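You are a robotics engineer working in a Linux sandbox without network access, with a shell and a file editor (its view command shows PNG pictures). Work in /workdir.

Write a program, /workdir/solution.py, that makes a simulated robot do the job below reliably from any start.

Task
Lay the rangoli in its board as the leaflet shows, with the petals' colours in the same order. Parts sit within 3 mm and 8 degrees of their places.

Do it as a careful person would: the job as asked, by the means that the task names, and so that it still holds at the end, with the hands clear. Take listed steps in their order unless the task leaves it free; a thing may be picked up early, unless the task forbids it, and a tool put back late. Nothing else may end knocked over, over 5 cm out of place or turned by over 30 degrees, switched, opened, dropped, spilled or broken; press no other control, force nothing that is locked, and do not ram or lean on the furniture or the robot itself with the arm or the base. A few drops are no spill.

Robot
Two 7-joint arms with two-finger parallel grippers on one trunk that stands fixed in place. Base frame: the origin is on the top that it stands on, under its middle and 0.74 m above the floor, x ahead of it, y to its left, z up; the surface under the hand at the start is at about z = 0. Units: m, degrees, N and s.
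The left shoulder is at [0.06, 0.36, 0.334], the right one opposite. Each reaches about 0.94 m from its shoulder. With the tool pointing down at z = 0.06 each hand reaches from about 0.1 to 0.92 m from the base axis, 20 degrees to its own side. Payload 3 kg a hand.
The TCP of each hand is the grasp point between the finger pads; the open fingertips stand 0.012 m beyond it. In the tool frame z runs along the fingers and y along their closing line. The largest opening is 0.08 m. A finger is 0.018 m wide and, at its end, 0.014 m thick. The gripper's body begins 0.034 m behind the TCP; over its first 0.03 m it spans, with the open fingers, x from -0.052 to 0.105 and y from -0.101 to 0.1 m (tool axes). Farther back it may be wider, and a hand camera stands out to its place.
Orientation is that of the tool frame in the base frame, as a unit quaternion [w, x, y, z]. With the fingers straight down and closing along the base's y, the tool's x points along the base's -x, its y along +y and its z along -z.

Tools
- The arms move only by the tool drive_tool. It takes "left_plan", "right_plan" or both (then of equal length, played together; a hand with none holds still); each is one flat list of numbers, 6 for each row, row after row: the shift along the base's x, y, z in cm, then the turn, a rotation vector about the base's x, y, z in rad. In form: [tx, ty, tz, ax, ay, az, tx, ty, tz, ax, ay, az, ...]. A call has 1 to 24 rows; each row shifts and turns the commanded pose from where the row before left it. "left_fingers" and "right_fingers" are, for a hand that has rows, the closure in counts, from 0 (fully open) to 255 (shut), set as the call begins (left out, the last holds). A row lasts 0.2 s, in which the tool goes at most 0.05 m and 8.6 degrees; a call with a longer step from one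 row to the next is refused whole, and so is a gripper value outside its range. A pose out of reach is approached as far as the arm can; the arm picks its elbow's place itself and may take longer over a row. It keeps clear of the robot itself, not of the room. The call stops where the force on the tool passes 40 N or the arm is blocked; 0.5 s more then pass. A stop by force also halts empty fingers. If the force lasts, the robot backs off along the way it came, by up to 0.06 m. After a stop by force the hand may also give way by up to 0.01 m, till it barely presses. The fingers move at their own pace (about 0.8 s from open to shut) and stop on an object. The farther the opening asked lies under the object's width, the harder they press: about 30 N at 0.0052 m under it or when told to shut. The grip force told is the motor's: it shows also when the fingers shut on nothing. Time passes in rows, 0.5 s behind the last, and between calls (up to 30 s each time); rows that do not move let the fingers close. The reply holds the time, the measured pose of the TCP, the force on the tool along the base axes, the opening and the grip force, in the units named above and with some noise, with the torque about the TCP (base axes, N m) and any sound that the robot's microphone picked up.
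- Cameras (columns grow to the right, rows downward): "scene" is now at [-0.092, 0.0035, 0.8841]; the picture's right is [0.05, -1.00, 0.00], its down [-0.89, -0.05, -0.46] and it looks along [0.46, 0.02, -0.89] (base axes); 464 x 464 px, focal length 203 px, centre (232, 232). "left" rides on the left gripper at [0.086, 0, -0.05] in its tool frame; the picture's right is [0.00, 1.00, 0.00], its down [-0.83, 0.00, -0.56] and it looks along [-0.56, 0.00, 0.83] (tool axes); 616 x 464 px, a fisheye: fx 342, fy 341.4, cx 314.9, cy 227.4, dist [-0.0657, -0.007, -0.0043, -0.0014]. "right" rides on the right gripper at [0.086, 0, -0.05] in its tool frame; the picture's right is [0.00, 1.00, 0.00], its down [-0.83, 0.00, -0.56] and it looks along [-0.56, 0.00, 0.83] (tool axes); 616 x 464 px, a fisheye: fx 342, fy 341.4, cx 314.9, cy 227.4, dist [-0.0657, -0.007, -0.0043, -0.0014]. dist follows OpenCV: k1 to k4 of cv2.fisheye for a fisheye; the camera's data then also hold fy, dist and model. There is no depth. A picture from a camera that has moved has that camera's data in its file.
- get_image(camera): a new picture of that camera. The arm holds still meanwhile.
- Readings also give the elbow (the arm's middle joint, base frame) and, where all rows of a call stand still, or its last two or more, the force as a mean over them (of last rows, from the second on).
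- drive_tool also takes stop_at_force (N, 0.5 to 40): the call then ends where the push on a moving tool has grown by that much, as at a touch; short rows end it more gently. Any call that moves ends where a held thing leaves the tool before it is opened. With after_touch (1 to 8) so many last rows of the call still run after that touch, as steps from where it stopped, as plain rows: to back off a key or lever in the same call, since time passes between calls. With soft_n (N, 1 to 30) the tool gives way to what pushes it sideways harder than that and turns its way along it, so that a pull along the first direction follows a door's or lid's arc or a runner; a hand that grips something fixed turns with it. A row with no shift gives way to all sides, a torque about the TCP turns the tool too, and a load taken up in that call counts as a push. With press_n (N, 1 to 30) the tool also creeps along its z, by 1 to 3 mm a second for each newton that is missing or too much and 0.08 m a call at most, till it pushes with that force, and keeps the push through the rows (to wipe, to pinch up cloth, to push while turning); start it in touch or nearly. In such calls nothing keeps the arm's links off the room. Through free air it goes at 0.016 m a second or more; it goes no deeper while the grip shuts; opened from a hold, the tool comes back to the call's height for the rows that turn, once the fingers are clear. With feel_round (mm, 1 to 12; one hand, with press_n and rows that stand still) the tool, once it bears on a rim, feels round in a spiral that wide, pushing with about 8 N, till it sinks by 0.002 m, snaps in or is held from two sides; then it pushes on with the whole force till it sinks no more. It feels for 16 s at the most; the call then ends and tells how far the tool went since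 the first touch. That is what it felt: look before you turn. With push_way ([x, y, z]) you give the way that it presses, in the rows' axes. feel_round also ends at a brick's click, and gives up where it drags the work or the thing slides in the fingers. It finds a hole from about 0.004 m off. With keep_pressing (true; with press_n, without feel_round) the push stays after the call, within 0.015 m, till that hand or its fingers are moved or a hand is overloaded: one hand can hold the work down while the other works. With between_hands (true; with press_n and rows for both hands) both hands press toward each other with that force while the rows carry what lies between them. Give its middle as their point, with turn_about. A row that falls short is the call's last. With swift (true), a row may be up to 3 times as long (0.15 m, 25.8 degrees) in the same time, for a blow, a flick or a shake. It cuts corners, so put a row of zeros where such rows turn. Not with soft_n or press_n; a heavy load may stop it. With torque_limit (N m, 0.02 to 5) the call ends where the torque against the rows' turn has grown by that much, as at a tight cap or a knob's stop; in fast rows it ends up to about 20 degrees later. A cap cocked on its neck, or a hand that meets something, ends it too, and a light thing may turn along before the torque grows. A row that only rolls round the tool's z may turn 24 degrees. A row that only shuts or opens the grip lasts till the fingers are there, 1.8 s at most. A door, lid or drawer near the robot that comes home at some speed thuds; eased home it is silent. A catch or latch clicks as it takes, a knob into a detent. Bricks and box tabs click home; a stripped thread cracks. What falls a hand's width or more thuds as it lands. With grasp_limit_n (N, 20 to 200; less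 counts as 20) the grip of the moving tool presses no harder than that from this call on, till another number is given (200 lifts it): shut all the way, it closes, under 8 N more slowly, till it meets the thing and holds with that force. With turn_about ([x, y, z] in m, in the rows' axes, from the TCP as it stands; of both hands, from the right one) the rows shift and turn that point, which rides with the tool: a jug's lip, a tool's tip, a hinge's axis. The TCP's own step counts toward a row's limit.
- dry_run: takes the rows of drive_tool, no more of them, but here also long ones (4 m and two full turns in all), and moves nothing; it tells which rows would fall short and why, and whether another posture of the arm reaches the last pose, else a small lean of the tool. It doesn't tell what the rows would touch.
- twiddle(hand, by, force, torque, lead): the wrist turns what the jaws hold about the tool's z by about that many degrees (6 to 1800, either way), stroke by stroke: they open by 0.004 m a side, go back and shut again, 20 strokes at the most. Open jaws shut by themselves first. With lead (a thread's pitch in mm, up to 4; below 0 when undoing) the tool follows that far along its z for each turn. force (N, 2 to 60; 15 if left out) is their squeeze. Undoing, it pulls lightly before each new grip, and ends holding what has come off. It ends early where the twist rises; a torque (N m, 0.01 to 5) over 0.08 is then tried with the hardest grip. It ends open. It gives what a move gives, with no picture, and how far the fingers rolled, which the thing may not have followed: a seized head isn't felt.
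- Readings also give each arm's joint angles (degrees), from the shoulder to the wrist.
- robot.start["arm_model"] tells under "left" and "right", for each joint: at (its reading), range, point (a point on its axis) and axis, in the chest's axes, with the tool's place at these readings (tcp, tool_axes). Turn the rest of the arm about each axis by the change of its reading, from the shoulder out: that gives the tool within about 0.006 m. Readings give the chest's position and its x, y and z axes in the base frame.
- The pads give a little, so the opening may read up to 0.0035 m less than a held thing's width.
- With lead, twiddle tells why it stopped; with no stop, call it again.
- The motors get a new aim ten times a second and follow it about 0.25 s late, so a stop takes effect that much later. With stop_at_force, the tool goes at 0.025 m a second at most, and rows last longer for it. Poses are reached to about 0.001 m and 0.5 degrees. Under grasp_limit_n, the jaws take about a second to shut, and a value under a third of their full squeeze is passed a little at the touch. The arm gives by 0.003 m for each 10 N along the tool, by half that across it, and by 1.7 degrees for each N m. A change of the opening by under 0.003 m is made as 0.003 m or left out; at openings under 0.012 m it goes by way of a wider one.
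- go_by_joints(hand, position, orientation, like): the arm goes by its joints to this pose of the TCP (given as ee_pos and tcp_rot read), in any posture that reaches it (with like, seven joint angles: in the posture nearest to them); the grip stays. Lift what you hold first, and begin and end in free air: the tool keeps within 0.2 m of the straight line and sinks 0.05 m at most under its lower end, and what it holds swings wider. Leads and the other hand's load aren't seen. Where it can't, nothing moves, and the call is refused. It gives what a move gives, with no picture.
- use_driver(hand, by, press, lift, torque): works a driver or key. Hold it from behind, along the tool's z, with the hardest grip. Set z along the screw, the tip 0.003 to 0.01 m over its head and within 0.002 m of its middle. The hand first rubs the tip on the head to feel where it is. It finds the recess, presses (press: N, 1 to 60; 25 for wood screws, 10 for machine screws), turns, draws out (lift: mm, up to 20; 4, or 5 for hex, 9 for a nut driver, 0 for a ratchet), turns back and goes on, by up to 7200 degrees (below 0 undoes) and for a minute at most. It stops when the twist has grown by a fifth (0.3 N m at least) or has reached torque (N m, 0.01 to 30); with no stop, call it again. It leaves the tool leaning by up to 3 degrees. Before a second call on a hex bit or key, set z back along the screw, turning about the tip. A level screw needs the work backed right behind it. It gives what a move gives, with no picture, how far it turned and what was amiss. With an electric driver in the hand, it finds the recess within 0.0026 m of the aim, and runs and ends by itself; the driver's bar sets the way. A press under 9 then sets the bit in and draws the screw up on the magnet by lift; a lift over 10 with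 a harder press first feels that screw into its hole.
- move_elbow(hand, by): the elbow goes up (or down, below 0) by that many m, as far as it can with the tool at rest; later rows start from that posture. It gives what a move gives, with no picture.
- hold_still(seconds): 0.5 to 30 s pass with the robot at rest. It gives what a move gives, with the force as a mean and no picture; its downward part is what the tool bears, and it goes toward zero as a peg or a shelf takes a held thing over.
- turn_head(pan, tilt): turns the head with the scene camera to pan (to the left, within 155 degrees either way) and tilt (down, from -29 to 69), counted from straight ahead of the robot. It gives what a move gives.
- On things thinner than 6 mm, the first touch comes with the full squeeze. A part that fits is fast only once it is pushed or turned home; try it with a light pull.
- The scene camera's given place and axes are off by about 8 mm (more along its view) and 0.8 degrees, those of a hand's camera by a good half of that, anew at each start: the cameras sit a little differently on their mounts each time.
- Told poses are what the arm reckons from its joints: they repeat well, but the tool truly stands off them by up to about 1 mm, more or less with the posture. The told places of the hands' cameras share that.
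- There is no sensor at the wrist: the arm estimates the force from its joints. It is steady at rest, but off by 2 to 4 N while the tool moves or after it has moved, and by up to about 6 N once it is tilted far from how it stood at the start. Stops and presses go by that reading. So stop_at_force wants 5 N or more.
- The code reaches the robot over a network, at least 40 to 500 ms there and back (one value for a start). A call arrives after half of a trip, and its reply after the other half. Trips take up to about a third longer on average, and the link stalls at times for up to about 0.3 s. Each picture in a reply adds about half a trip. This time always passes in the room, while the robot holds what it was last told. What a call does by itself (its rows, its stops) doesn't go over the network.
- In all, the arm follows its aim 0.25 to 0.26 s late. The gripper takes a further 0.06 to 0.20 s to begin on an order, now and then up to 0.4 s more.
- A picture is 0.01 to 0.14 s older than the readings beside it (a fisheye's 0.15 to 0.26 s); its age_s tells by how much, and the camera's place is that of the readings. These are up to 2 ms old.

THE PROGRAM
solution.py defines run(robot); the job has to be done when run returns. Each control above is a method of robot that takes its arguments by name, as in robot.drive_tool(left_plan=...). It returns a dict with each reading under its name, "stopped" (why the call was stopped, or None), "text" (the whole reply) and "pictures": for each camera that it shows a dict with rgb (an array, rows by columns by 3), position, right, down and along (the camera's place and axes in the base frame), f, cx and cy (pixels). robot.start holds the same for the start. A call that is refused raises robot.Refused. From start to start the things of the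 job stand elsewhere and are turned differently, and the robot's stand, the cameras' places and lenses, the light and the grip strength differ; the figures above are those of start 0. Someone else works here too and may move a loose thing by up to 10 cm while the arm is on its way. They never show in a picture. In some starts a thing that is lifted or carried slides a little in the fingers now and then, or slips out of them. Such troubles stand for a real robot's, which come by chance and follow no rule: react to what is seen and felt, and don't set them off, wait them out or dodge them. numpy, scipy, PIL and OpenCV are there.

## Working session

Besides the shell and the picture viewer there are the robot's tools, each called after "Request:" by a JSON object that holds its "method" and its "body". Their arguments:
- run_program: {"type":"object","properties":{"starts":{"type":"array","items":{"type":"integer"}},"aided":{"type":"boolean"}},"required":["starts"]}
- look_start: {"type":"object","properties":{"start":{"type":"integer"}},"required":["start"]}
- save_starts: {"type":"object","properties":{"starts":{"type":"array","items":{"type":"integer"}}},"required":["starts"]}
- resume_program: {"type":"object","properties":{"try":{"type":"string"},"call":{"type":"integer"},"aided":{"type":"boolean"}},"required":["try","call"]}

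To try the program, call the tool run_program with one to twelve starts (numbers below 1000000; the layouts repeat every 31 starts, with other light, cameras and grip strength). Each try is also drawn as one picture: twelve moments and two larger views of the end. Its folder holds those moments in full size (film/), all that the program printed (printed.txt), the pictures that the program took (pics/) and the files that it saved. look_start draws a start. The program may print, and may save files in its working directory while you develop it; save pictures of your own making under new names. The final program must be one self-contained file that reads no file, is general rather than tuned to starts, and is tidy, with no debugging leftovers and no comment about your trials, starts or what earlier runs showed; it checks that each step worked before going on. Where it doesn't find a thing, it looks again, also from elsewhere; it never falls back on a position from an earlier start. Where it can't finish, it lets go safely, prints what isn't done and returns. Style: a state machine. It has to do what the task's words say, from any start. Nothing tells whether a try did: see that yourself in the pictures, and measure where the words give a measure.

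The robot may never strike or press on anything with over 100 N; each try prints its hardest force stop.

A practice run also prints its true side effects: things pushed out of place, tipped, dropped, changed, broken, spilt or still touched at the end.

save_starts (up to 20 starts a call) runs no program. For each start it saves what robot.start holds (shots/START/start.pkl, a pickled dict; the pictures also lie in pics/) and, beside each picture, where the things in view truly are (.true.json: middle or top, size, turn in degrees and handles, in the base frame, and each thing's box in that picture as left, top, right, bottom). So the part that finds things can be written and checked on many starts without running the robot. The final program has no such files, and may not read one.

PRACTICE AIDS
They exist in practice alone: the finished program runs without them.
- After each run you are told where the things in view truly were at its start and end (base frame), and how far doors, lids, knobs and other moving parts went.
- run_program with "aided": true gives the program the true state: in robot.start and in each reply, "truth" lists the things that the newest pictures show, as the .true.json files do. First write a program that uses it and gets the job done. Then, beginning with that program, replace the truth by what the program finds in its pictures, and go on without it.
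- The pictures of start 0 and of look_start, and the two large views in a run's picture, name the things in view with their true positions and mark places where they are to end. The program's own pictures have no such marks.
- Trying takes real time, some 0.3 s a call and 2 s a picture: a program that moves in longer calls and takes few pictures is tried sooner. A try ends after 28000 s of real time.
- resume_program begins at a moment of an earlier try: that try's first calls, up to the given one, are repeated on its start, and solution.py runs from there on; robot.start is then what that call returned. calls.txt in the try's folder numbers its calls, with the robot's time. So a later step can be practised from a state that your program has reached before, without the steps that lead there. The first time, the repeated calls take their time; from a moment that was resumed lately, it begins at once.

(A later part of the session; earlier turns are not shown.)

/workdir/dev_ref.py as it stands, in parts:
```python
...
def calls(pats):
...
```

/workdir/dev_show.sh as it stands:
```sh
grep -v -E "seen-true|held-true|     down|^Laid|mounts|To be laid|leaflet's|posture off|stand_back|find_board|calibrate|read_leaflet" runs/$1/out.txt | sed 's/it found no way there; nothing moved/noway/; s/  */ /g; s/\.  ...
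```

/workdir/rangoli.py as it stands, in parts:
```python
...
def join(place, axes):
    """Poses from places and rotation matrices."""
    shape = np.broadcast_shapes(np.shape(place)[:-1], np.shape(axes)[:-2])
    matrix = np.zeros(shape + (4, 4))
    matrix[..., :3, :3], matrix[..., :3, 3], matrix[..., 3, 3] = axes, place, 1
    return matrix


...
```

```bash
cd /workdir && cat runs/028_start73/printed.txt; cat runs/028_start71/printed.txt; ls runs/028_start73; head -c 1500 runs/028_start73/calls.txt; ls runs/028_start71/pics | wc -l
```

```text
The leaflet's petals, anticlockwise: green, yellow, green, yellow, green, yellow, orange, blue, pink, orange, blue, pink
To be laid: yellow small petal, red lamp dish, white tea light, green small petal, green small petal, yellow small petal, yellow small petal, blue large petal, green small petal, orange large petal, pink large petal, orange large petal, blue large petal, pink large petal
Laid: the red lamp dish in the middle
Laid: the white tea light in the middle
Laid: the yellow small petal at 60 degrees
Laid: the green small petal at 0 degrees
Laid: the green small petal at -120 degrees
Laid: the yellow small petal at -60 degrees
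Laid: the green small petal at 120 degrees
The fingers have not got hold of the yellow small petal
The fingers have not got hold of the yellow small petal
The yellow small petal has caught on something
The yellow small petal has been set aside for a better grip
Laid: the yellow small petal at 180 degrees
Laid: the pink large petal at -30 degrees
Laid: the blue large petal at 90 degrees
Laid: the orange large petal at 30 degrees
Laid: the orange large petal at -150 degrees
The pink large petal has been set aside for a better grip
Laid: the pink large petal at 150 degrees
The blue large petal has been set aside for a better grip
Laid: the blue large petal at -90 degrees
The rangoli is laid
The leaflet's petals, anticlockwise: green, yellow, green, yellow, green, yellow, orange, blue, pink, orange, blue, pink
To be laid: green small petal, yellow small petal, red lamp dish, white tea light, green small petal, yellow small petal, yellow small petal, green small petal, blue large petal, blue large petal, pink large petal, orange large petal, orange large petal, pink large petal
Laid: the red lamp dish in the middle
Laid: the white tea light in the middle
Laid: the yellow small petal at 60 degrees
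Laid: the green small petal at 120 degrees
Laid: the green small petal at 0 degrees
Laid: the yellow small petal at -60 degrees
The green small petal is not where it was
The yellow small petal has been set aside for a better grip
Laid: the yellow small petal at 180 degrees
To be laid: blue large petal, blue large petal, pink large petal, orange large petal, pink large petal, orange large petal, green small petal
To be laid: blue large petal, blue large petal, pink large petal, orange large petal, pink large petal, orange large petal, green small petal
To be laid: blue large petal, blue large petal, pink large petal, green small petal, orange large petal, orange large petal, pink large petal
To be laid: blue large petal, blue large petal, pink large petal, green small petal, orange large petal, pink large petal, orange large petal
Giving up: a part is missing or out of reach
Not laid: green small petal at -120 degrees, orange large petal at 30 degrees, blue large petal at 90 degrees, pink large petal at 150 degrees, orange large petal at -150 degrees, blue large petal at -90 degrees, pink large petal at -30 degrees
calls.txt
film
film.png
pics
printed.txt
solution.py
1 1.0 s drive_tool
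2 2.1 s drive_tool
3 4.1 s go_by_joints
4 6.9 s go_by_joints
5 10.0 s go_by_joints
6 10.4 s get_image
7 11.6 s go_by_joints
8 14.7 s go_by_joints
9 17.0 s go_by_joints
10 17.4 s get_image
11 19.7 s go_by_joints
12 20.1 s get_image
13 24.2 s go_by_joints
14 24.7 s get_image
15 28.0 s go_by_joints
16 28.4 s get_image
17 31.4 s go_by_joints
18 34.0 s go_by_joints
19 36.5 s go_by_joints
20 38.9 s go_by_joints
21 39.3 s get_image
22 41.4 s go_by_joints
23 41.8 s get_image
24 46.0 s go_by_joints
25 46.4 s get_image
26 48.5 s go_by_joints
27 48.9 s get_image
28 50.6 s go_by_joints
29 51.0 s get_image
30 53.5 s go_by_joints
31 53.9 s get_image
32 57.9 s go_by_joints
33 58.4 s get_image
34 61.6 s go_by_joints
35 62.0 s get_image
36 65.5 s go_by_joints
37 65.9 s get_image
38 69.1 s go_by_joints
39 69.5 s get_image
40 72.3 s go_by_joints
41 74.9 s go_by_joints
42 75.3 s get_image
43 79.6 s go_by_joints
44 81.6 s go_by_joints
45 84.3 s go_by_joints
46 86.8 s go_by_joints
47 87.2 s get_image
48 90.6 s go_by_joints
49 91.0 s get_image
50 94.2 s go_by_joints
51 94.7 s get_image
52 98.5 s go_by_joints
53 100.9 s go_by_joints
54 101.3 s get_image
55 104.2 s go_by_joints
56 104.6 s get_image
57 106.2 s go_by_joints
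58 106.6 s get_image
59 112.5 s go_by_joints
60 112.9 s get_image
61 113.6 s dry_run
62 117.0 s drive_tool
63 118.6 s drive_tool
64 120.1 s drive_tool
65 124.0 s go_by_joints
66 124.4 s get_image
67 124.9 s dry_run
68 125.9 s drive_tool
69 128.7 s drive_tool
70 12230
```

```bash
cd /workdir && cat /tmp/stub_run.py; cat dev_run.py; ls runs/028_start71/pics | tail -70 | head -20; python - <<'EOF'
import re
L=open('/workdir/runs/028_start73/calls.txt').read().splitlines()
print('\n'.join(L[165:235]))
EOF
```

```text
import sys; sys.path.insert(0,'/workdir')
from dev_run import run
import sys,time,contextlib,traceback,pickle
sys.path.insert(0,'/workdir')
import rangoli
from rangoli import *
from dev_plan import parts_from
from dev_log import Logged
np.set_printoptions(precision=3,suppress=True,linewidth=200)
def things(R):
    T=R.truth
    return (T['things'] if isinstance(T,dict) else T) or []
def nearest(R,part,frame):
    c=[p for p in parts_from(things(R)) if (p.shape,p.colour)==(part.shape,part.colour)]
    return min(c,key=lambda p:apart(p.frame,frame)) if c else None
def diff(p,frame,shape):
    return '%s %s'%(((frame-p.frame)[:3,3]*1000).round(1), '' if shape.round else round(wrap(yaw_of(frame)-yaw_of(p.frame)),1)) if p else 'none'
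def traced(job,R,hook=None):
    state=job.stand_back; t0=time.time()
    while state:
        if hook: state=hook(job,R,state)
        name=state.__name__; R.tag=name; e=job.errand; n=len(R.log)-1
        if name=='approach': print(f'[{n}] {time.time()-t0:.0f}s',e.part,e.part.frame[:2,3],e.hand,'->',e.slot or e.goal[:2,3],'tilt',round(180-lean_of(e.pick.tool)),e.pick_joints.round(),*(('RIGHTING w%.0f z%.0f tilt2 %.0f lean %.0f>%.0f'%(e.pick.grip.width*1e3,e.pick.tool[2,3]*1e3,180-lean_of(e.goal@e.pick.grip.on_part),lean_of(e.part.frame),lean_of(e.goal)),) if e.part.tumbled else ()))
        elif name not in('grasp','bring','align','lower','release','check','choose'): print(f'[{n}] {time.time()-t0:.0f}s',name)
        looks=job.grip
        try: nxt=state()
        except (GiveUp,R.Refused) as t:
            print('GIVING UP',t); nxt=None if state==job.finish else job.finish
        if name=='calibrate':
            print('     mounts',[(m[:3,3]*1000).round(1) for m,_ in job.cameras.values()],'board',job.world.board[:2,3])
        if name=='survey': print('     mug',job.world.mug,'bare',job.bare.sum(),'parts',len(job.world.parts))
        if R.truth:
            if name in('examine','search'):
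                T=[t for t in things(R) if t.get('tilt',0)>4 and any(k in t['name'] for k in('petal','dish','light'))]
                if T: print('     TRUE',[(t['name'],t['centre'],t['tilt']) for t in T],'FIT',[(str(p),carry(p.frame,np.array([[0,0,.01]]))[0].round(3).tolist(),round(lean_of(p.frame))) for p in job.loose_parts() if lean_of(p.frame)>4 or p.tumbled])
            if name=='grasp' and e.part.tumbled: print('     width',job.arms.width(job.hand))
            if name=='approach' and nxt==job.grasp: print('     seen-true',diff(nearest(R,e.part,e.part.frame),e.part.frame,e.part.shape))
            if name=='align' and job.holding:
                f=job.arms.tool(job.hand)@np.linalg.inv(job.grip); print('     held-true',diff(nearest(R,e.part,f),f,e.part.shape),'lean %.1f'%lean_of(f),'target-nominal',((job.target@np.linalg.inv(job.grip)-e.goal)[:3,3]*1000).round(1) if job.target is not None else '')
        if name=='align':
            D=looks@np.linalg.inv(job.grip); a=Rotation.from_matrix(D[:3,:3]).as_euler('ZYX',degrees=True)
            if np.abs(D[:3,3]).max()>.002 or lean_of(D)>3.5 or (abs(a[0])>5 and not e.part.shape.round): print('     SLID',(D[:3,3]*1000).round(1),a.round(1))
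        if name=='lower': print('     down',((job.arms.tool(job.hand)-job.target)[:3,3]*1000).round(1),job.arms.reading[job.hand+'_contact_force'])
        state=nxt
    print('clock',job.arms.reading['clock'],'calls',len(R.log),'setbacks',job.setbacks,f'{time.time()-t0:.0f}s')
def run(robot,hook=None):
    R=Logged(robot)
    with open('out.txt','w',buffering=1) as f, contextlib.redirect_stdout(f):
        try: traced(Job(R),R,hook)
        except BaseException: traceback.print_exc(file=f)
        finally: R.save()
    print(''.join(open('out.txt').readlines()[-2:]))
309_right.json
309_right.png
311_right.json
311_right.png
313_right.json
313_right.png
315_right.json
315_right.png
318_right.json
318_right.png
320_right.json
320_right.png
323_right.json
323_right.png
325_right.json
325_right.png
327_right.json
327_right.png
330_right.json
330_right.png
166 273.0 s drive_tool
167 274.2 s drive_tool
168 274.6 s get_image
169 276.4 s dry_run
170 276.5 s dry_run
171 277.0 s dry_run
172 278.4 s go_by_joints
173 279.9 s go_by_joints
174 280.9 s go_by_joints
175 281.3 s get_image
176 281.6 s dry_run
177 281.6 s dry_run
178 283.2 s drive_tool
179 284.3 s drive_tool
180 285.9 s go_by_joints
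181 286.3 s get_image
182 287.5 s dry_run
183 287.7 s dry_run
184 287.9 s dry_run
185 288.4 s dry_run
186 289.7 s go_by_joints
187 291.2 s go_by_joints
188 291.6 s get_image
189 291.9 s dry_run
190 291.9 s dry_run
191 293.3 s drive_tool
192 294.7 s drive_tool
193 296.4 s go_by_joints
194 296.8 s get_image
195 299.3 s dry_run
196 299.8 s dry_run
197 300.6 s dry_run
198 300.7 s dry_run
199 302.9 s go_by_joints
200 303.3 s get_image
201 303.6 s dry_run
202 303.6 s dry_run
203 307.0 s drive_tool
204 308.8 s drive_tool
205 310.7 s drive_tool
206 312.7 s go_by_joints
207 314.5 s go_by_joints
208 316.3 s go_by_joints
209 316.4 s dry_run
210 317.6 s drive_tool
211 320.0 s drive_tool
212 321.0 s hold_still
213 322.4 s drive_tool
214 323.6 s go_by_joints
215 323.6 s dry_run
216 324.8 s drive_tool
217 327.9 s drive_tool
218 329.0 s hold_still
219 330.0 s drive_tool
220 331.3 s drive_tool
221 331.8 s get_image
222 336.6 s go_by_joints
223 337.1 s get_image
224 337.3 s dry_run
225 340.7 s drive_tool
226 342.1 s drive_tool
227 343.2 s drive_tool
228 345.5 s go_by_joints
229 345.9 s get_image
230 346.2 s dry_run
231 347.2 s drive_tool
232 350.0 s drive_tool
233 351.4 s drive_tool
234 352.6 s drive_tool
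235 353.0 s get_image
```

```bash
cd /workdir && cp /tmp/stub_run.py solution.py && cat dev_log.py
```

```text
import pickle,time,numpy as np
class Logged:
    """records every call and reply"""
    def __init__(s,robot,verbose=True):
        s._r=robot; s.start=robot.start; s.Refused=robot.Refused; s.log=[('start',{},robot.start)]; s.truth=robot.start.get('truth'); s.verbose=verbose; s.tag=None
    def __getattr__(s,name):
        f=getattr(s._r,name)
        def call(**kw):
            try: r=f(**kw)
            except s.Refused as e:
                s.log.append((name,kw,('refused',str(e)))); print('   REFUSED',name,kw.get('hand'),np.round(kw.get('position',0),3),np.round(kw.get('like',0)),str(e)[:200]); raise
            if r.get('truth'): s.truth=r['truth']
            r=dict(r); r['tag']=s.tag
            s.log.append((name,kw,r))
            if r.get('stopped'): print('   STOPPED',name,r['stopped'][:75])
            if name=='dry_run' and 'short' in r['text'] and len(kw[next(iter(kw))])>6: print('   DRY',r['text'][:300])
            if name=='go_by_joints':
                d=np.abs(np.array(r[kw['hand']+'_joint angles'])-kw['like']).max()
                if d>8: print('   posture off by',round(d),np.round(kw['like']),r[kw['hand']+'_joint angles'])
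            return r
        return call
    def save(s): pickle.dump(s.log,open('log.pkl','wb'))
```

Request:
{"method": "run_program", "body": {"starts": [71,73,115], "aided": true}}

```text
start 71: the program ran to its end; ended at 654 s after 369 calls; force stops 0; side effects: none; picture: runs/029_start71/film.png
truly, at the start (base frame, m): rangoli board middle [0.365, -0.25, 0.012], turned -90.0 degrees; small yellow petal middle [0.277, -0.476, 0.01], turned -134.0 degrees; small green petal middle [0.166, -0.205, 0.01], turned 157.0 degrees; small yellow petal middle [0.527, -0.529, 0.01], turned -60.0 degrees; small green petal middle [0.34, -0.598, 0.01], turned 21.0 degrees; small yellow petal middle [0.106, -0.539, 0.01], turned -88.0 degrees; small green petal middle [0.456, -0.536, 0.01], turned -41.0 degrees; large pink petal middle [0.117, -0.048, 0.01], turned -127.0 degrees; large orange petal middle [0.315, -0.047, 0.01], turned 152.0 degrees; large blue petal middle [0.369, 0.063, 0.01], turned -106.0 degrees; large pink petal middle [0.523, 0.13, 0.01], turned -140.0 degrees; large orange petal middle [0.305, 0.131, 0.01], turned 86.0 degrees; large blue petal middle [0.479, 0.008, 0.01], turned 71.0 degrees; lamp dish middle [0.386, -0.742, 0.01], turned 14.0 degrees; tea light middle [0.38, -0.516, 0.017], turned -158.0 degrees; leaflet middle [0.667, -0.179, 0.133], turned -87.0 degrees
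truly, at the end (base frame, m): rangoli board middle [0.365, -0.25, 0.012], turned -90.0 degrees; small yellow petal middle [0.365, -0.309, 0.027], turned -91.0 degrees; small green petal middle [0.315, -0.28, 0.027], turned -150.0 degrees; small yellow petal middle [0.417, -0.221, 0.027], turned 30.0 degrees; small green petal middle [0.416, -0.279, 0.027], turned -31.0 degrees; small yellow petal middle [0.315, -0.221, 0.027], turned 150.0 degrees; small green petal middle [0.365, -0.192, 0.027], turned 90.0 degrees; large pink petal middle [0.418, -0.341, 0.027], turned -60.0 degrees; large orange petal middle [0.26, -0.25, 0.027], turned 180.0 degrees; large blue petal middle [0.313, -0.341, 0.027], turned -120.0 degrees; large pink petal middle [0.313, -0.159, 0.027], turned 120.0 degrees; large orange petal middle [0.47, -0.251, 0.027], turned 1.0 degrees; large blue petal middle [0.418, -0.159, 0.027], turned 60.0 degrees; lamp dish middle [0.365, -0.25, 0.027], turned 61.0 degrees; tea light middle [0.366, -0.25, 0.048], turned -157.0 degrees
The rangoli is laid
clock 654.4 calls 370 setbacks 7 637s

start 73: the program ran to its end; ended at 541 s after 327 calls; force stops 0; side effects: none; picture: runs/029_start73/film.png
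truly, at the start (base frame, m): rangoli board middle [0.385, -0.065, 0.012], turned -88.0 degrees; small yellow petal middle [0.098, -0.243, 0.01], turned -162.0 degrees; small green petal middle [0.265, -0.37, 0.01], turned 21.0 degrees; small yellow petal middle [0.62, -0.325, 0.01], turned -106.0 degrees; small green petal middle [0.431, -0.434, 0.01], turned -61.0 degrees; small yellow petal middle [0.344, -0.31, 0.01], turned -119.0 degrees; small green petal middle [0.267, -0.273, 0.01], turned 138.0 degrees; large pink petal middle [0.515, 0.2, 0.01], turned -46.0 degrees; large orange petal middle [0.288, 0.354, 0.01], turned -76.0 degrees; large blue petal middle [0.289, 0.235, 0.01], turned 64.0 degrees; large pink petal middle [0.206, 0.304, 0.01], turned -133.0 degrees; large orange petal middle [0.192, 0.163, 0.01], turned -177.0 degrees; large blue petal middle [0.117, 0.006, 0.01], turned 85.0 degrees; lamp dish middle [0.459, -0.304, 0.01], turned 99.0 degrees; tea light middle [0.436, -0.506, 0.017], turned 39.0 degrees; leaflet middle [0.674, -0.046, 0.133], turned -88.0 degrees
truly, at the end (base frame, m): rangoli board middle [0.385, -0.065, 0.012], turned -88.0 degrees; small yellow petal middle [0.333, -0.037, 0.027], turned 153.0 degrees; small green petal middle [0.383, -0.006, 0.027], turned 92.0 degrees; small yellow petal middle [0.388, -0.124, 0.027], turned -88.0 degrees; small green petal middle [0.438, -0.093, 0.027], turned -28.0 degrees; small yellow petal middle [0.436, -0.034, 0.027], turned 33.0 degrees; small green petal middle [0.336, -0.097, 0.027], turned -148.0 degrees; large pink petal middle [0.441, -0.153, 0.027], turned -58.0 degrees; large orange petal middle [0.28, -0.069, 0.027], turned -177.0 degrees; large blue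 petal middle [0.434, 0.028, 0.027], turned 62.0 degrees; large pink petal middle [0.33, 0.024, 0.027], turned 122.0 degrees; large orange petal middle [0.491, -0.061, 0.027], turned 3.0 degrees; large blue petal middle [0.337, -0.158, 0.027], turned -118.0 degrees; lamp dish middle [0.385, -0.065, 0.027], turned 104.0 degrees; tea light middle [0.386, -0.065, 0.048], turned 106.0 degrees; blue mould cover middle [0.285, -1.07, 0.011], turned -90.0 degrees
The rangoli is laid
clock 540.6 calls 328 setbacks 3 549s

start 115: the program ran to its end; ended at 635 s after 337 calls; force stops 0; side effects: none; picture: runs/029_start115/film.png
truly, at the start (base frame, m): rangoli board middle [0.385, 0.194, 0.012], turned -82.0 degrees; small yellow petal middle [0.146, -0.163, 0.01], turned 74.0 degrees; small green petal middle [0.157, 0.122, 0.01], turned 162.0 degrees; small yellow petal middle [0.293, -0.247, 0.01], turned -110.0 degrees; small green petal middle [0.498, -0.221, 0.01], turned 123.0 degrees; small yellow petal middle [0.348, -0.036, 0.01], turned -85.0 degrees; small green petal middle [0.193, -0.052, 0.01], turned 105.0 degrees; large pink petal middle [0.37, 0.457, 0.01], turned 22.0 degrees; large orange petal middle [0.463, 0.639, 0.01], turned -86.0 degrees; large blue petal middle [0.368, 0.582, 0.01], turned 121.0 degrees; large pink petal middle [0.269, 0.442, 0.01], turned -9.0 degrees; large blue petal middle [0.525, 0.492, 0.01], turned -176.0 degrees; lamp dish middle [0.498, -0.091, 0.01], turned -176.0 degrees; tea light middle [0.422, -0.12, 0.017], turned -160.0 degrees; leaflet middle [0.677, 0.176, 0.133], turned -88.0 degrees; enamel mug middle [0.68, 0.67, 0.04], turned -78.0 degrees
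truly, at the end (base frame, m): rangoli board middle [0.385, 0.194, 0.012], turned -82.0 degrees; small yellow petal middle [0.432, 0.231, 0.027], turned 38.0 degrees; small green petal middle [0.339, 0.158, 0.027], turned -142.0 degrees; small yellow petal middle [0.331, 0.216, 0.027], turned 158.0 degrees; small green petal middle [0.376, 0.253, 0.027], turned 98.0 degrees; small yellow petal middle [0.394, 0.137, 0.027], turned -82.0 degrees; small green petal middle [0.441, 0.173, 0.027], turned -22.0 degrees; large pink petal middle [0.451, 0.111, 0.027], turned -52.0 degrees; large orange petal middle [0.49, 0.209, 0.027], turned 8.0 degrees; large blue petal middle [0.346, 0.096, 0.027], turned -112.0 degrees; large pink petal middle [0.321, 0.277, 0.027], turned 128.0 degrees; large orange petal middle [0.281, 0.179, 0.027], turned -172.0 degrees; large blue petal middle [0.424, 0.292, 0.027], turned 68.0 degrees; lamp dish middle [0.385, 0.194, 0.027], turned -152.0 degrees; tea light middle [0.386, 0.195, 0.048], turned -134.0 degrees; blue mould cover middle [0.285, -0.87, 0.011], turned -90.0 degrees
The rangoli is laid
clock 635.3 calls 338 setbacks 2 619s
```

```bash
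cd /workdir && cp rangoli.py solution.py; sh dev_show.sh 029_start71 260; echo; sh dev_show.sh 029_start73 260; echo; sh dev_show.sh 029_start115 260
```

```text
[29] 46s survey
 mug [0.674 0.287 0.081] bare 242 parts 14
[57] 113s red lamp dish [ 0.386 -0.742] right -> red lamp dish in the middle tilt 15 [-45 25 -4 125 -0 45 -7.]
[73] 147s white tea light [ 0.38 -0.517] right -> white tea light in the middle tilt 0 [-28 6 1 163 -1 11 17.]
 SLID [-1 0.8 -2.6] [0.3 1 1 ]
[88] 175s yellow small petal [ 0.527 -0.529] right -> yellow small petal at 60 degrees tilt 0 [-20 20 0 138 -0 22 41.]
[103] 197s green small petal [ 0.455 -0.535] right -> green small petal at 120 degrees tilt 0 [-22 13 -1 150 1 16 16.]
 STOPPED drive_tool stopped in row 3 (right hand): the held thing left the tool; the commanded 
[110] 207s dropped
The green small petal has slipped out of the fingers
[112] 208s search
[114] 214s green small petal [ 0.437 -0.518] right -> green small petal at 120 degrees tilt 0 [-22 11 -0 155 0 14 22.]
[128] 236s green small petal [ 0.34 -0.597] right -> green small petal at 0 degrees tilt 15 [ -9 9 -28 156 -21 25 -40.]
[142] 265s yellow small petal [ 0.277 -0.475] right -> yellow small petal at -60 degrees tilt 0 [-51 14 32 153 153 -17 -40.]
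 REFUSED go_by_joints right [ 0.452 -0.392 0.165] [-58 -16 64 160 113 16 8.] noway
 SLID [-0.6 -0.5 0.1] [-5.1 0.8 0.1]
[165] 310s green small petal [ 0.166 -0.205] left -> [ 0.183 -0.113] tilt 0 [ 78 30 -0 120 0 30 -98.]
The green small petal has been set aside for a better grip
[182] 335s green small petal [ 0.182 -0.113] left -> green small petal at -120 degrees tilt 0 [ 75 20 -0 138 0 22 -123.]
[196] 364s yellow small petal [ 0.105 -0.539] right -> [ 0.503 -0.513] tilt 30 [ 33 78 -79 167 77 98 -44.]
 STOPPED drive_tool stopped in row 10 (right hand): the force on the tool changed by as much as
The yellow small petal has been set aside for a better grip
[215] 393s yellow small petal [ 0.505 -0.513] right -> yellow small petal at 180 degrees tilt 15 [-44 19 22 151 1 -2 -30.]
The yellow small petal has slid in the fingers
 SLID [-0.5 0.8 -5.6] [-0.5 9.4 0.5]
[226] 410s divert
 STOPPED drive_tool stopped in row 12 (right hand): the force on the tool changed by as much as
The yellow small petal has been set aside for a better grip
[234] 421s yellow small petal [0.222 0.027] left -> yellow small petal at 180 degrees tilt 0 [ 65 8 -1 160 1 12 36.]
[251] 450s blue large petal [0.479 0.008] left -> blue large petal at 90 degrees tilt 0 [ 42 26 -1 127 1 27 -68.]
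[265] 474s orange large petal [ 0.314 -0.048] left -> orange large petal at -150 degrees tilt 0 [ 57 19 1 139 -1 21 -150.]
[279] 496s pink large petal [0.523 0.13 ] left -> pink large petal at 150 degrees tilt 0 [ 27 23 -1 133 1 24 -115.]
[293] 518s blue large petal [0.368 0.064] left -> blue large petal at -90 degrees tilt 0 [ 42 13 1 151 -1 16 -63.]
[308] 543s orange large petal [0.305 0.131] right -> orange large petal at 30 degrees tilt 0 [ 64 25 -1 129 1 26 -24.]
[325] 571s pink large petal [ 0.116 -0.048] right -> [ 0.383 -0.013] tilt 15 [ 58 6 17 160 19 27 -156.]
The pink large petal has to be taken in another way
[327] 582s pink large petal [ 0.116 -0.048] left -> [ 0.183 -0.093] tilt 0 [ 74 12 5 154 -4 14 -152.]
The pink large petal has been set aside for a better grip
[343] 604s pink large petal [ 0.187 -0.108] left -> pink large petal at -30 degrees tilt 0 [ 75 18 -0 141 0 20 -26.]
[357] 624s inspect
[367] 635s finish
The rangoli is laid
clock 654.4 calls 370 setbacks 7 637s

[29] 46s survey
 mug [0.678 0.486 0.081] bare 271 parts 14
[58] 108s red lamp dish [ 0.457 -0.303] left -> red lamp dish in the middle tilt 0 [ 59 61 -0 61 0 58 -68.]
[72] 137s white tea light [ 0.435 -0.506] right -> white tea light in the middle tilt 0 [-20 10 -1 155 0 15 -50.]
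[89] 167s yellow small petal [ 0.62 -0.324] right -> yellow small petal at -60 degrees tilt 0 [ 6 26 -1 126 1 27 -70.]
[105] 189s green small petal [ 0.43 -0.434] right -> green small petal at 0 degrees tilt 0 [ -9 8 -1 160 1 12 -130.]
[119] 210s green small petal [ 0.267 -0.274] left -> green small petal at -120 degrees tilt 0 [71 42 1 98 -1 40 30.]
[136] 235s yellow small petal [ 0.343 -0.31 ] left -> yellow small petal at 60 degrees tilt 0 [ 66 50 1 82 -1 48 -52.]
[150] 258s green small petal [ 0.266 -0.371] left -> green small petal at 120 degrees tilt 0 [ 55 63 31 66 -33 59 -70.]
[171] 287s yellow small petal [ 0.097 -0.244] left -> [ 0.173 -0.113] tilt 30 [ 34 44 45 122 2 20 -85.]
The yellow small petal has been set aside for a better grip
[189] 309s yellow small petal [ 0.173 -0.112] left -> yellow small petal at 180 degrees tilt 0 [ 76 20 0 139 -0 22 -175.]
[203] 329s pink large petal [0.515 0.201] left -> pink large petal at -30 degrees tilt 0 [ 20 18 -1 142 1 20 -28.]
[217] 352s blue large petal [0.289 0.235] right -> blue large petal at 90 degrees tilt 0 [ 68 36 1 109 -1 35 6.]
[234] 377s orange large petal [0.192 0.164] right -> orange large petal at 30 degrees tilt 0 [ 74 25 1 128 -1 26 -108.]
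[248] 399s orange large petal [0.288 0.356] right -> orange large petal at -150 degrees tilt 0 [ 71 58 2 68 -2 54 -30.]
[263] 441s pink large petal [0.206 0.304] right -> [0.373 0.167] tilt 0 [ 67 46 11 92 -11 43 -115.]
The pink large petal has been set aside for a better grip
[277] 463s pink large petal [0.374 0.167] right -> pink large petal at 150 degrees tilt 0 [ 59 34 -1 112 1 34 -124.]
[291] 493s blue large petal [0.116 0.007] left -> [ 0.173 -0.113] tilt 0 [ 79 8 -1 160 0 11 -138.]
The blue large petal has been set aside for a better grip
[307] 525s blue large petal [ 0.169 -0.117] left -> blue large petal at -90 degrees tilt 0 [ 77 20 -0 139 0 22 -97.]
[321] 541s inspect
[325] 547s finish
The rangoli is laid
clock 540.6 calls 328 setbacks 3 549s

[29] 48s survey
 mug [0.675 0.686 0.081] bare 253 parts 14
[56] 117s red lamp dish [ 0.497 -0.092] right -> red lamp dish in the middle tilt 0 [ 31 22 0 134 -0 24 -43.]
[72] 154s white tea light [ 0.421 -0.121] right -> white tea light in the middle tilt 0 [ 34 14 -0 150 0 17 -36.]
[86] 184s yellow small petal [ 0.347 -0.037] right -> yellow small petal at -60 degrees tilt 0 [ 49 14 0 149 -0 17 -46.]
[100] 209s green small petal [0.157 0.12 ] right -> green small petal at -120 degrees tilt 0 [ 79 20 -1 139 1 21 -84.]
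[114] 234s green small petal [ 0.497 -0.222] right -> green small petal at 120 degrees tilt 0 [ 18 17 -1 145 1 19 -106.]
[128] 259s green small petal [ 0.192 -0.053] left -> green small petal at 0 degrees tilt 0 [ 71 14 1 148 -1 17 -2.]
[145] 288s yellow small petal [ 0.147 -0.166] left -> yellow small petal at 60 degrees tilt 0 [ 81 25 -0 129 0 26 -26.]
[159] 313s yellow small petal [ 0.292 -0.247] left -> yellow small petal at 180 degrees tilt 15 [ 51 37 17 113 2 20 -48.]
 SLID [-0.7 2.1 -0.4] [6.5 1 0 ]
[174] 340s orange large petal [0.464 0.638] left -> orange large petal at 30 degrees tilt 0 [ -35 20 -0 138 0 22 -121.]
[188] 364s blue large petal [0.525 0.49 ] left -> blue large petal at 90 degrees tilt 0 [-14 20 -1 138 1 22 -13.]
[202] 387s blue large petal [0.368 0.581] left -> blue large petal at -90 degrees tilt 0 [-33 8 -1 159 1 12 86.]
 STOPPED drive_tool stopped in row 11 (left hand): the force on the tool changed by as much as 
[219] 417s pink large petal [0.365 0.456] left -> pink large petal at -30 degrees tilt 15 [-13 4 -4 162 6 30 5.]
[253] 472s pink large petal [0.269 0.442] left -> [0.217 0.037] tilt 30 [ 89 52 -78 166 56 60 -61.]
The pink large petal has been set aside for a better grip
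[271] 502s pink large petal [0.217 0.035] right -> pink large petal at 150 degrees tilt 0 [ 66 14 3 149 -2 17 -192.]
[288] 541s orange large petal [0.079 0.494] left -> [ 0.297 -0.023] tilt 45 [ 15 74 -76 166 72 107 -38.]
The orange large petal has been set aside for a better grip
[310] 576s orange large petal [ 0.297 -0.024] right -> orange large petal at -150 degrees tilt 0 [ 56 11 -0 155 0 14 35.]
[328] 605s inspect
[335] 616s finish
The rangoli is laid
clock 635.3 calls 338 setbacks 2 619s
```

```bash
cd /workdir && tail -3 runs/028_start71/calls.txt; cp /tmp/stub_run.py solution.py; python - <<'EOF'
L=open('/workdir/runs/028_start71/calls.txt').read().splitlines()
print(' | '.join(L[190:235]))
EOF
```

```text
344 691.6 s get_image
345 695.8 s dry_run
346 700.5 s go_by_joints
191 358.7 s go_by_joints | 192 359.2 s get_image | 193 362.7 s go_by_joints | 194 363.1 s get_image | 195 367.1 s go_by_joints | 196 367.6 s get_image | 197 370.8 s go_by_joints | 198 372.9 s go_by_joints | 199 373.4 s get_image | 200 376.5 s go_by_joints | 201 379.1 s go_by_joints | 202 379.6 s get_image | 203 382.3 s go_by_joints | 204 384.4 s go_by_joints | 205 384.9 s get_image | 206 388.6 s go_by_joints | 207 389.1 s get_image | 208 393.8 s go_by_joints | 209 394.3 s get_image | 210 398.2 s go_by_joints | 211 401.9 s go_by_joints | 212 402.4 s get_image | 213 406.6 s go_by_joints | 214 409.1 s go_by_joints | 215 411.7 s go_by_joints | 216 412.2 s get_image | 217 417.7 s go_by_joints | 218 418.2 s get_image | 219 421.3 s go_by_joints | 220 421.8 s get_image | 221 425.4 s go_by_joints | 222 425.9 s get_image | 223 433.2 s go_by_joints | 224 433.7 s get_image | 225 436.6 s go_by_joints | 226 437.0 s get_image | 227 440.9 s go_by_joints | 228 441.4 s get_image | 229 443.6 s go_by_joints | 230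 444.1 s get_image | 231 447.4 s go_by_joints | 232 449.9 s go_by_joints | 233 452.7 s go_by_joints | 234 454.5 s go_by_joints | 235 455.0 s get_image
```

Request:
{"method": "resume_program", "body": {"try": "028_start71", "call": 196, "aided": true}}

```text
start 71: the program ran to its end; ended at 1014 s after 282 calls; force stops 0; side effects: none; picture: runs/030_start71/film.png
truly, at the start (base frame, m): rangoli board middle [0.365, -0.25, 0.012], turned -90.0 degrees; small yellow petal middle [0.277, -0.476, 0.01], turned -134.0 degrees; small green petal middle [0.166, -0.205, 0.01], turned 157.0 degrees; small yellow petal middle [0.527, -0.529, 0.01], turned -60.0 degrees; small green petal middle [0.34, -0.598, 0.01], turned 21.0 degrees; small yellow petal middle [0.106, -0.539, 0.01], turned -88.0 degrees; small green petal middle [0.456, -0.536, 0.01], turned -41.0 degrees; large pink petal middle [0.117, -0.048, 0.01], turned -127.0 degrees; large orange petal middle [0.315, -0.047, 0.01], turned 152.0 degrees; large blue petal middle [0.369, 0.063, 0.01], turned -106.0 degrees; large pink petal middle [0.523, 0.13, 0.01], turned -140.0 degrees; large orange petal middle [0.305, 0.131, 0.01], turned 86.0 degrees; large blue petal middle [0.479, 0.008, 0.01], turned 71.0 degrees; lamp dish middle [0.386, -0.742, 0.01], turned 14.0 degrees; tea light middle [0.38, -0.516, 0.017], turned -158.0 degrees; leaflet middle [0.667, -0.179, 0.133], turned -87.0 degrees
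truly, at the end (base frame, m): rangoli board middle [0.365, -0.25, 0.012], turned -90.0 degrees; small yellow petal middle [0.365, -0.31, 0.027], turned -90.0 degrees; small green petal middle [0.148, -0.283, 0.01], turned 158.0 degrees; small yellow petal middle [0.416, -0.221, 0.027], turned 31.0 degrees; small green petal middle [0.416, -0.279, 0.027], turned -30.0 degrees; small yellow petal middle [0.315, -0.221, 0.027], turned 151.0 degrees; small green petal middle [0.365, -0.192, 0.027], turned 92.0 degrees; large pink petal middle [0.117, -0.048, 0.01], turned -127.0 degrees; large orange petal middle [0.315, -0.047, 0.01], turned 152.0 degrees; large blue petal middle [0.369, 0.063, 0.01], turned -106.0 degrees; large pink petal middle [0.523, 0.13, 0.01], turned -140.0 degrees; large orange petal middle [0.305, 0.131, 0.01], turned 86.0 degrees; large blue petal middle [0.479, 0.008, 0.01], turned 71.0 degrees; lamp dish middle [0.365, -0.25, 0.027], turned 59.0 degrees; tea light middle [0.365, -0.25, 0.048], turned -156.0 degrees
Not laid: red lamp dish in the middle, green small petal at -120 degrees, orange large petal at 30 degrees, blue large petal at 90 degrees, pink large petal at 150 degrees, orange large petal at -150 degrees, blue large petal at -90 degrees, pink large petal at -30 degrees
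clock 1013.8 calls 283 setbacks 0 576s
```

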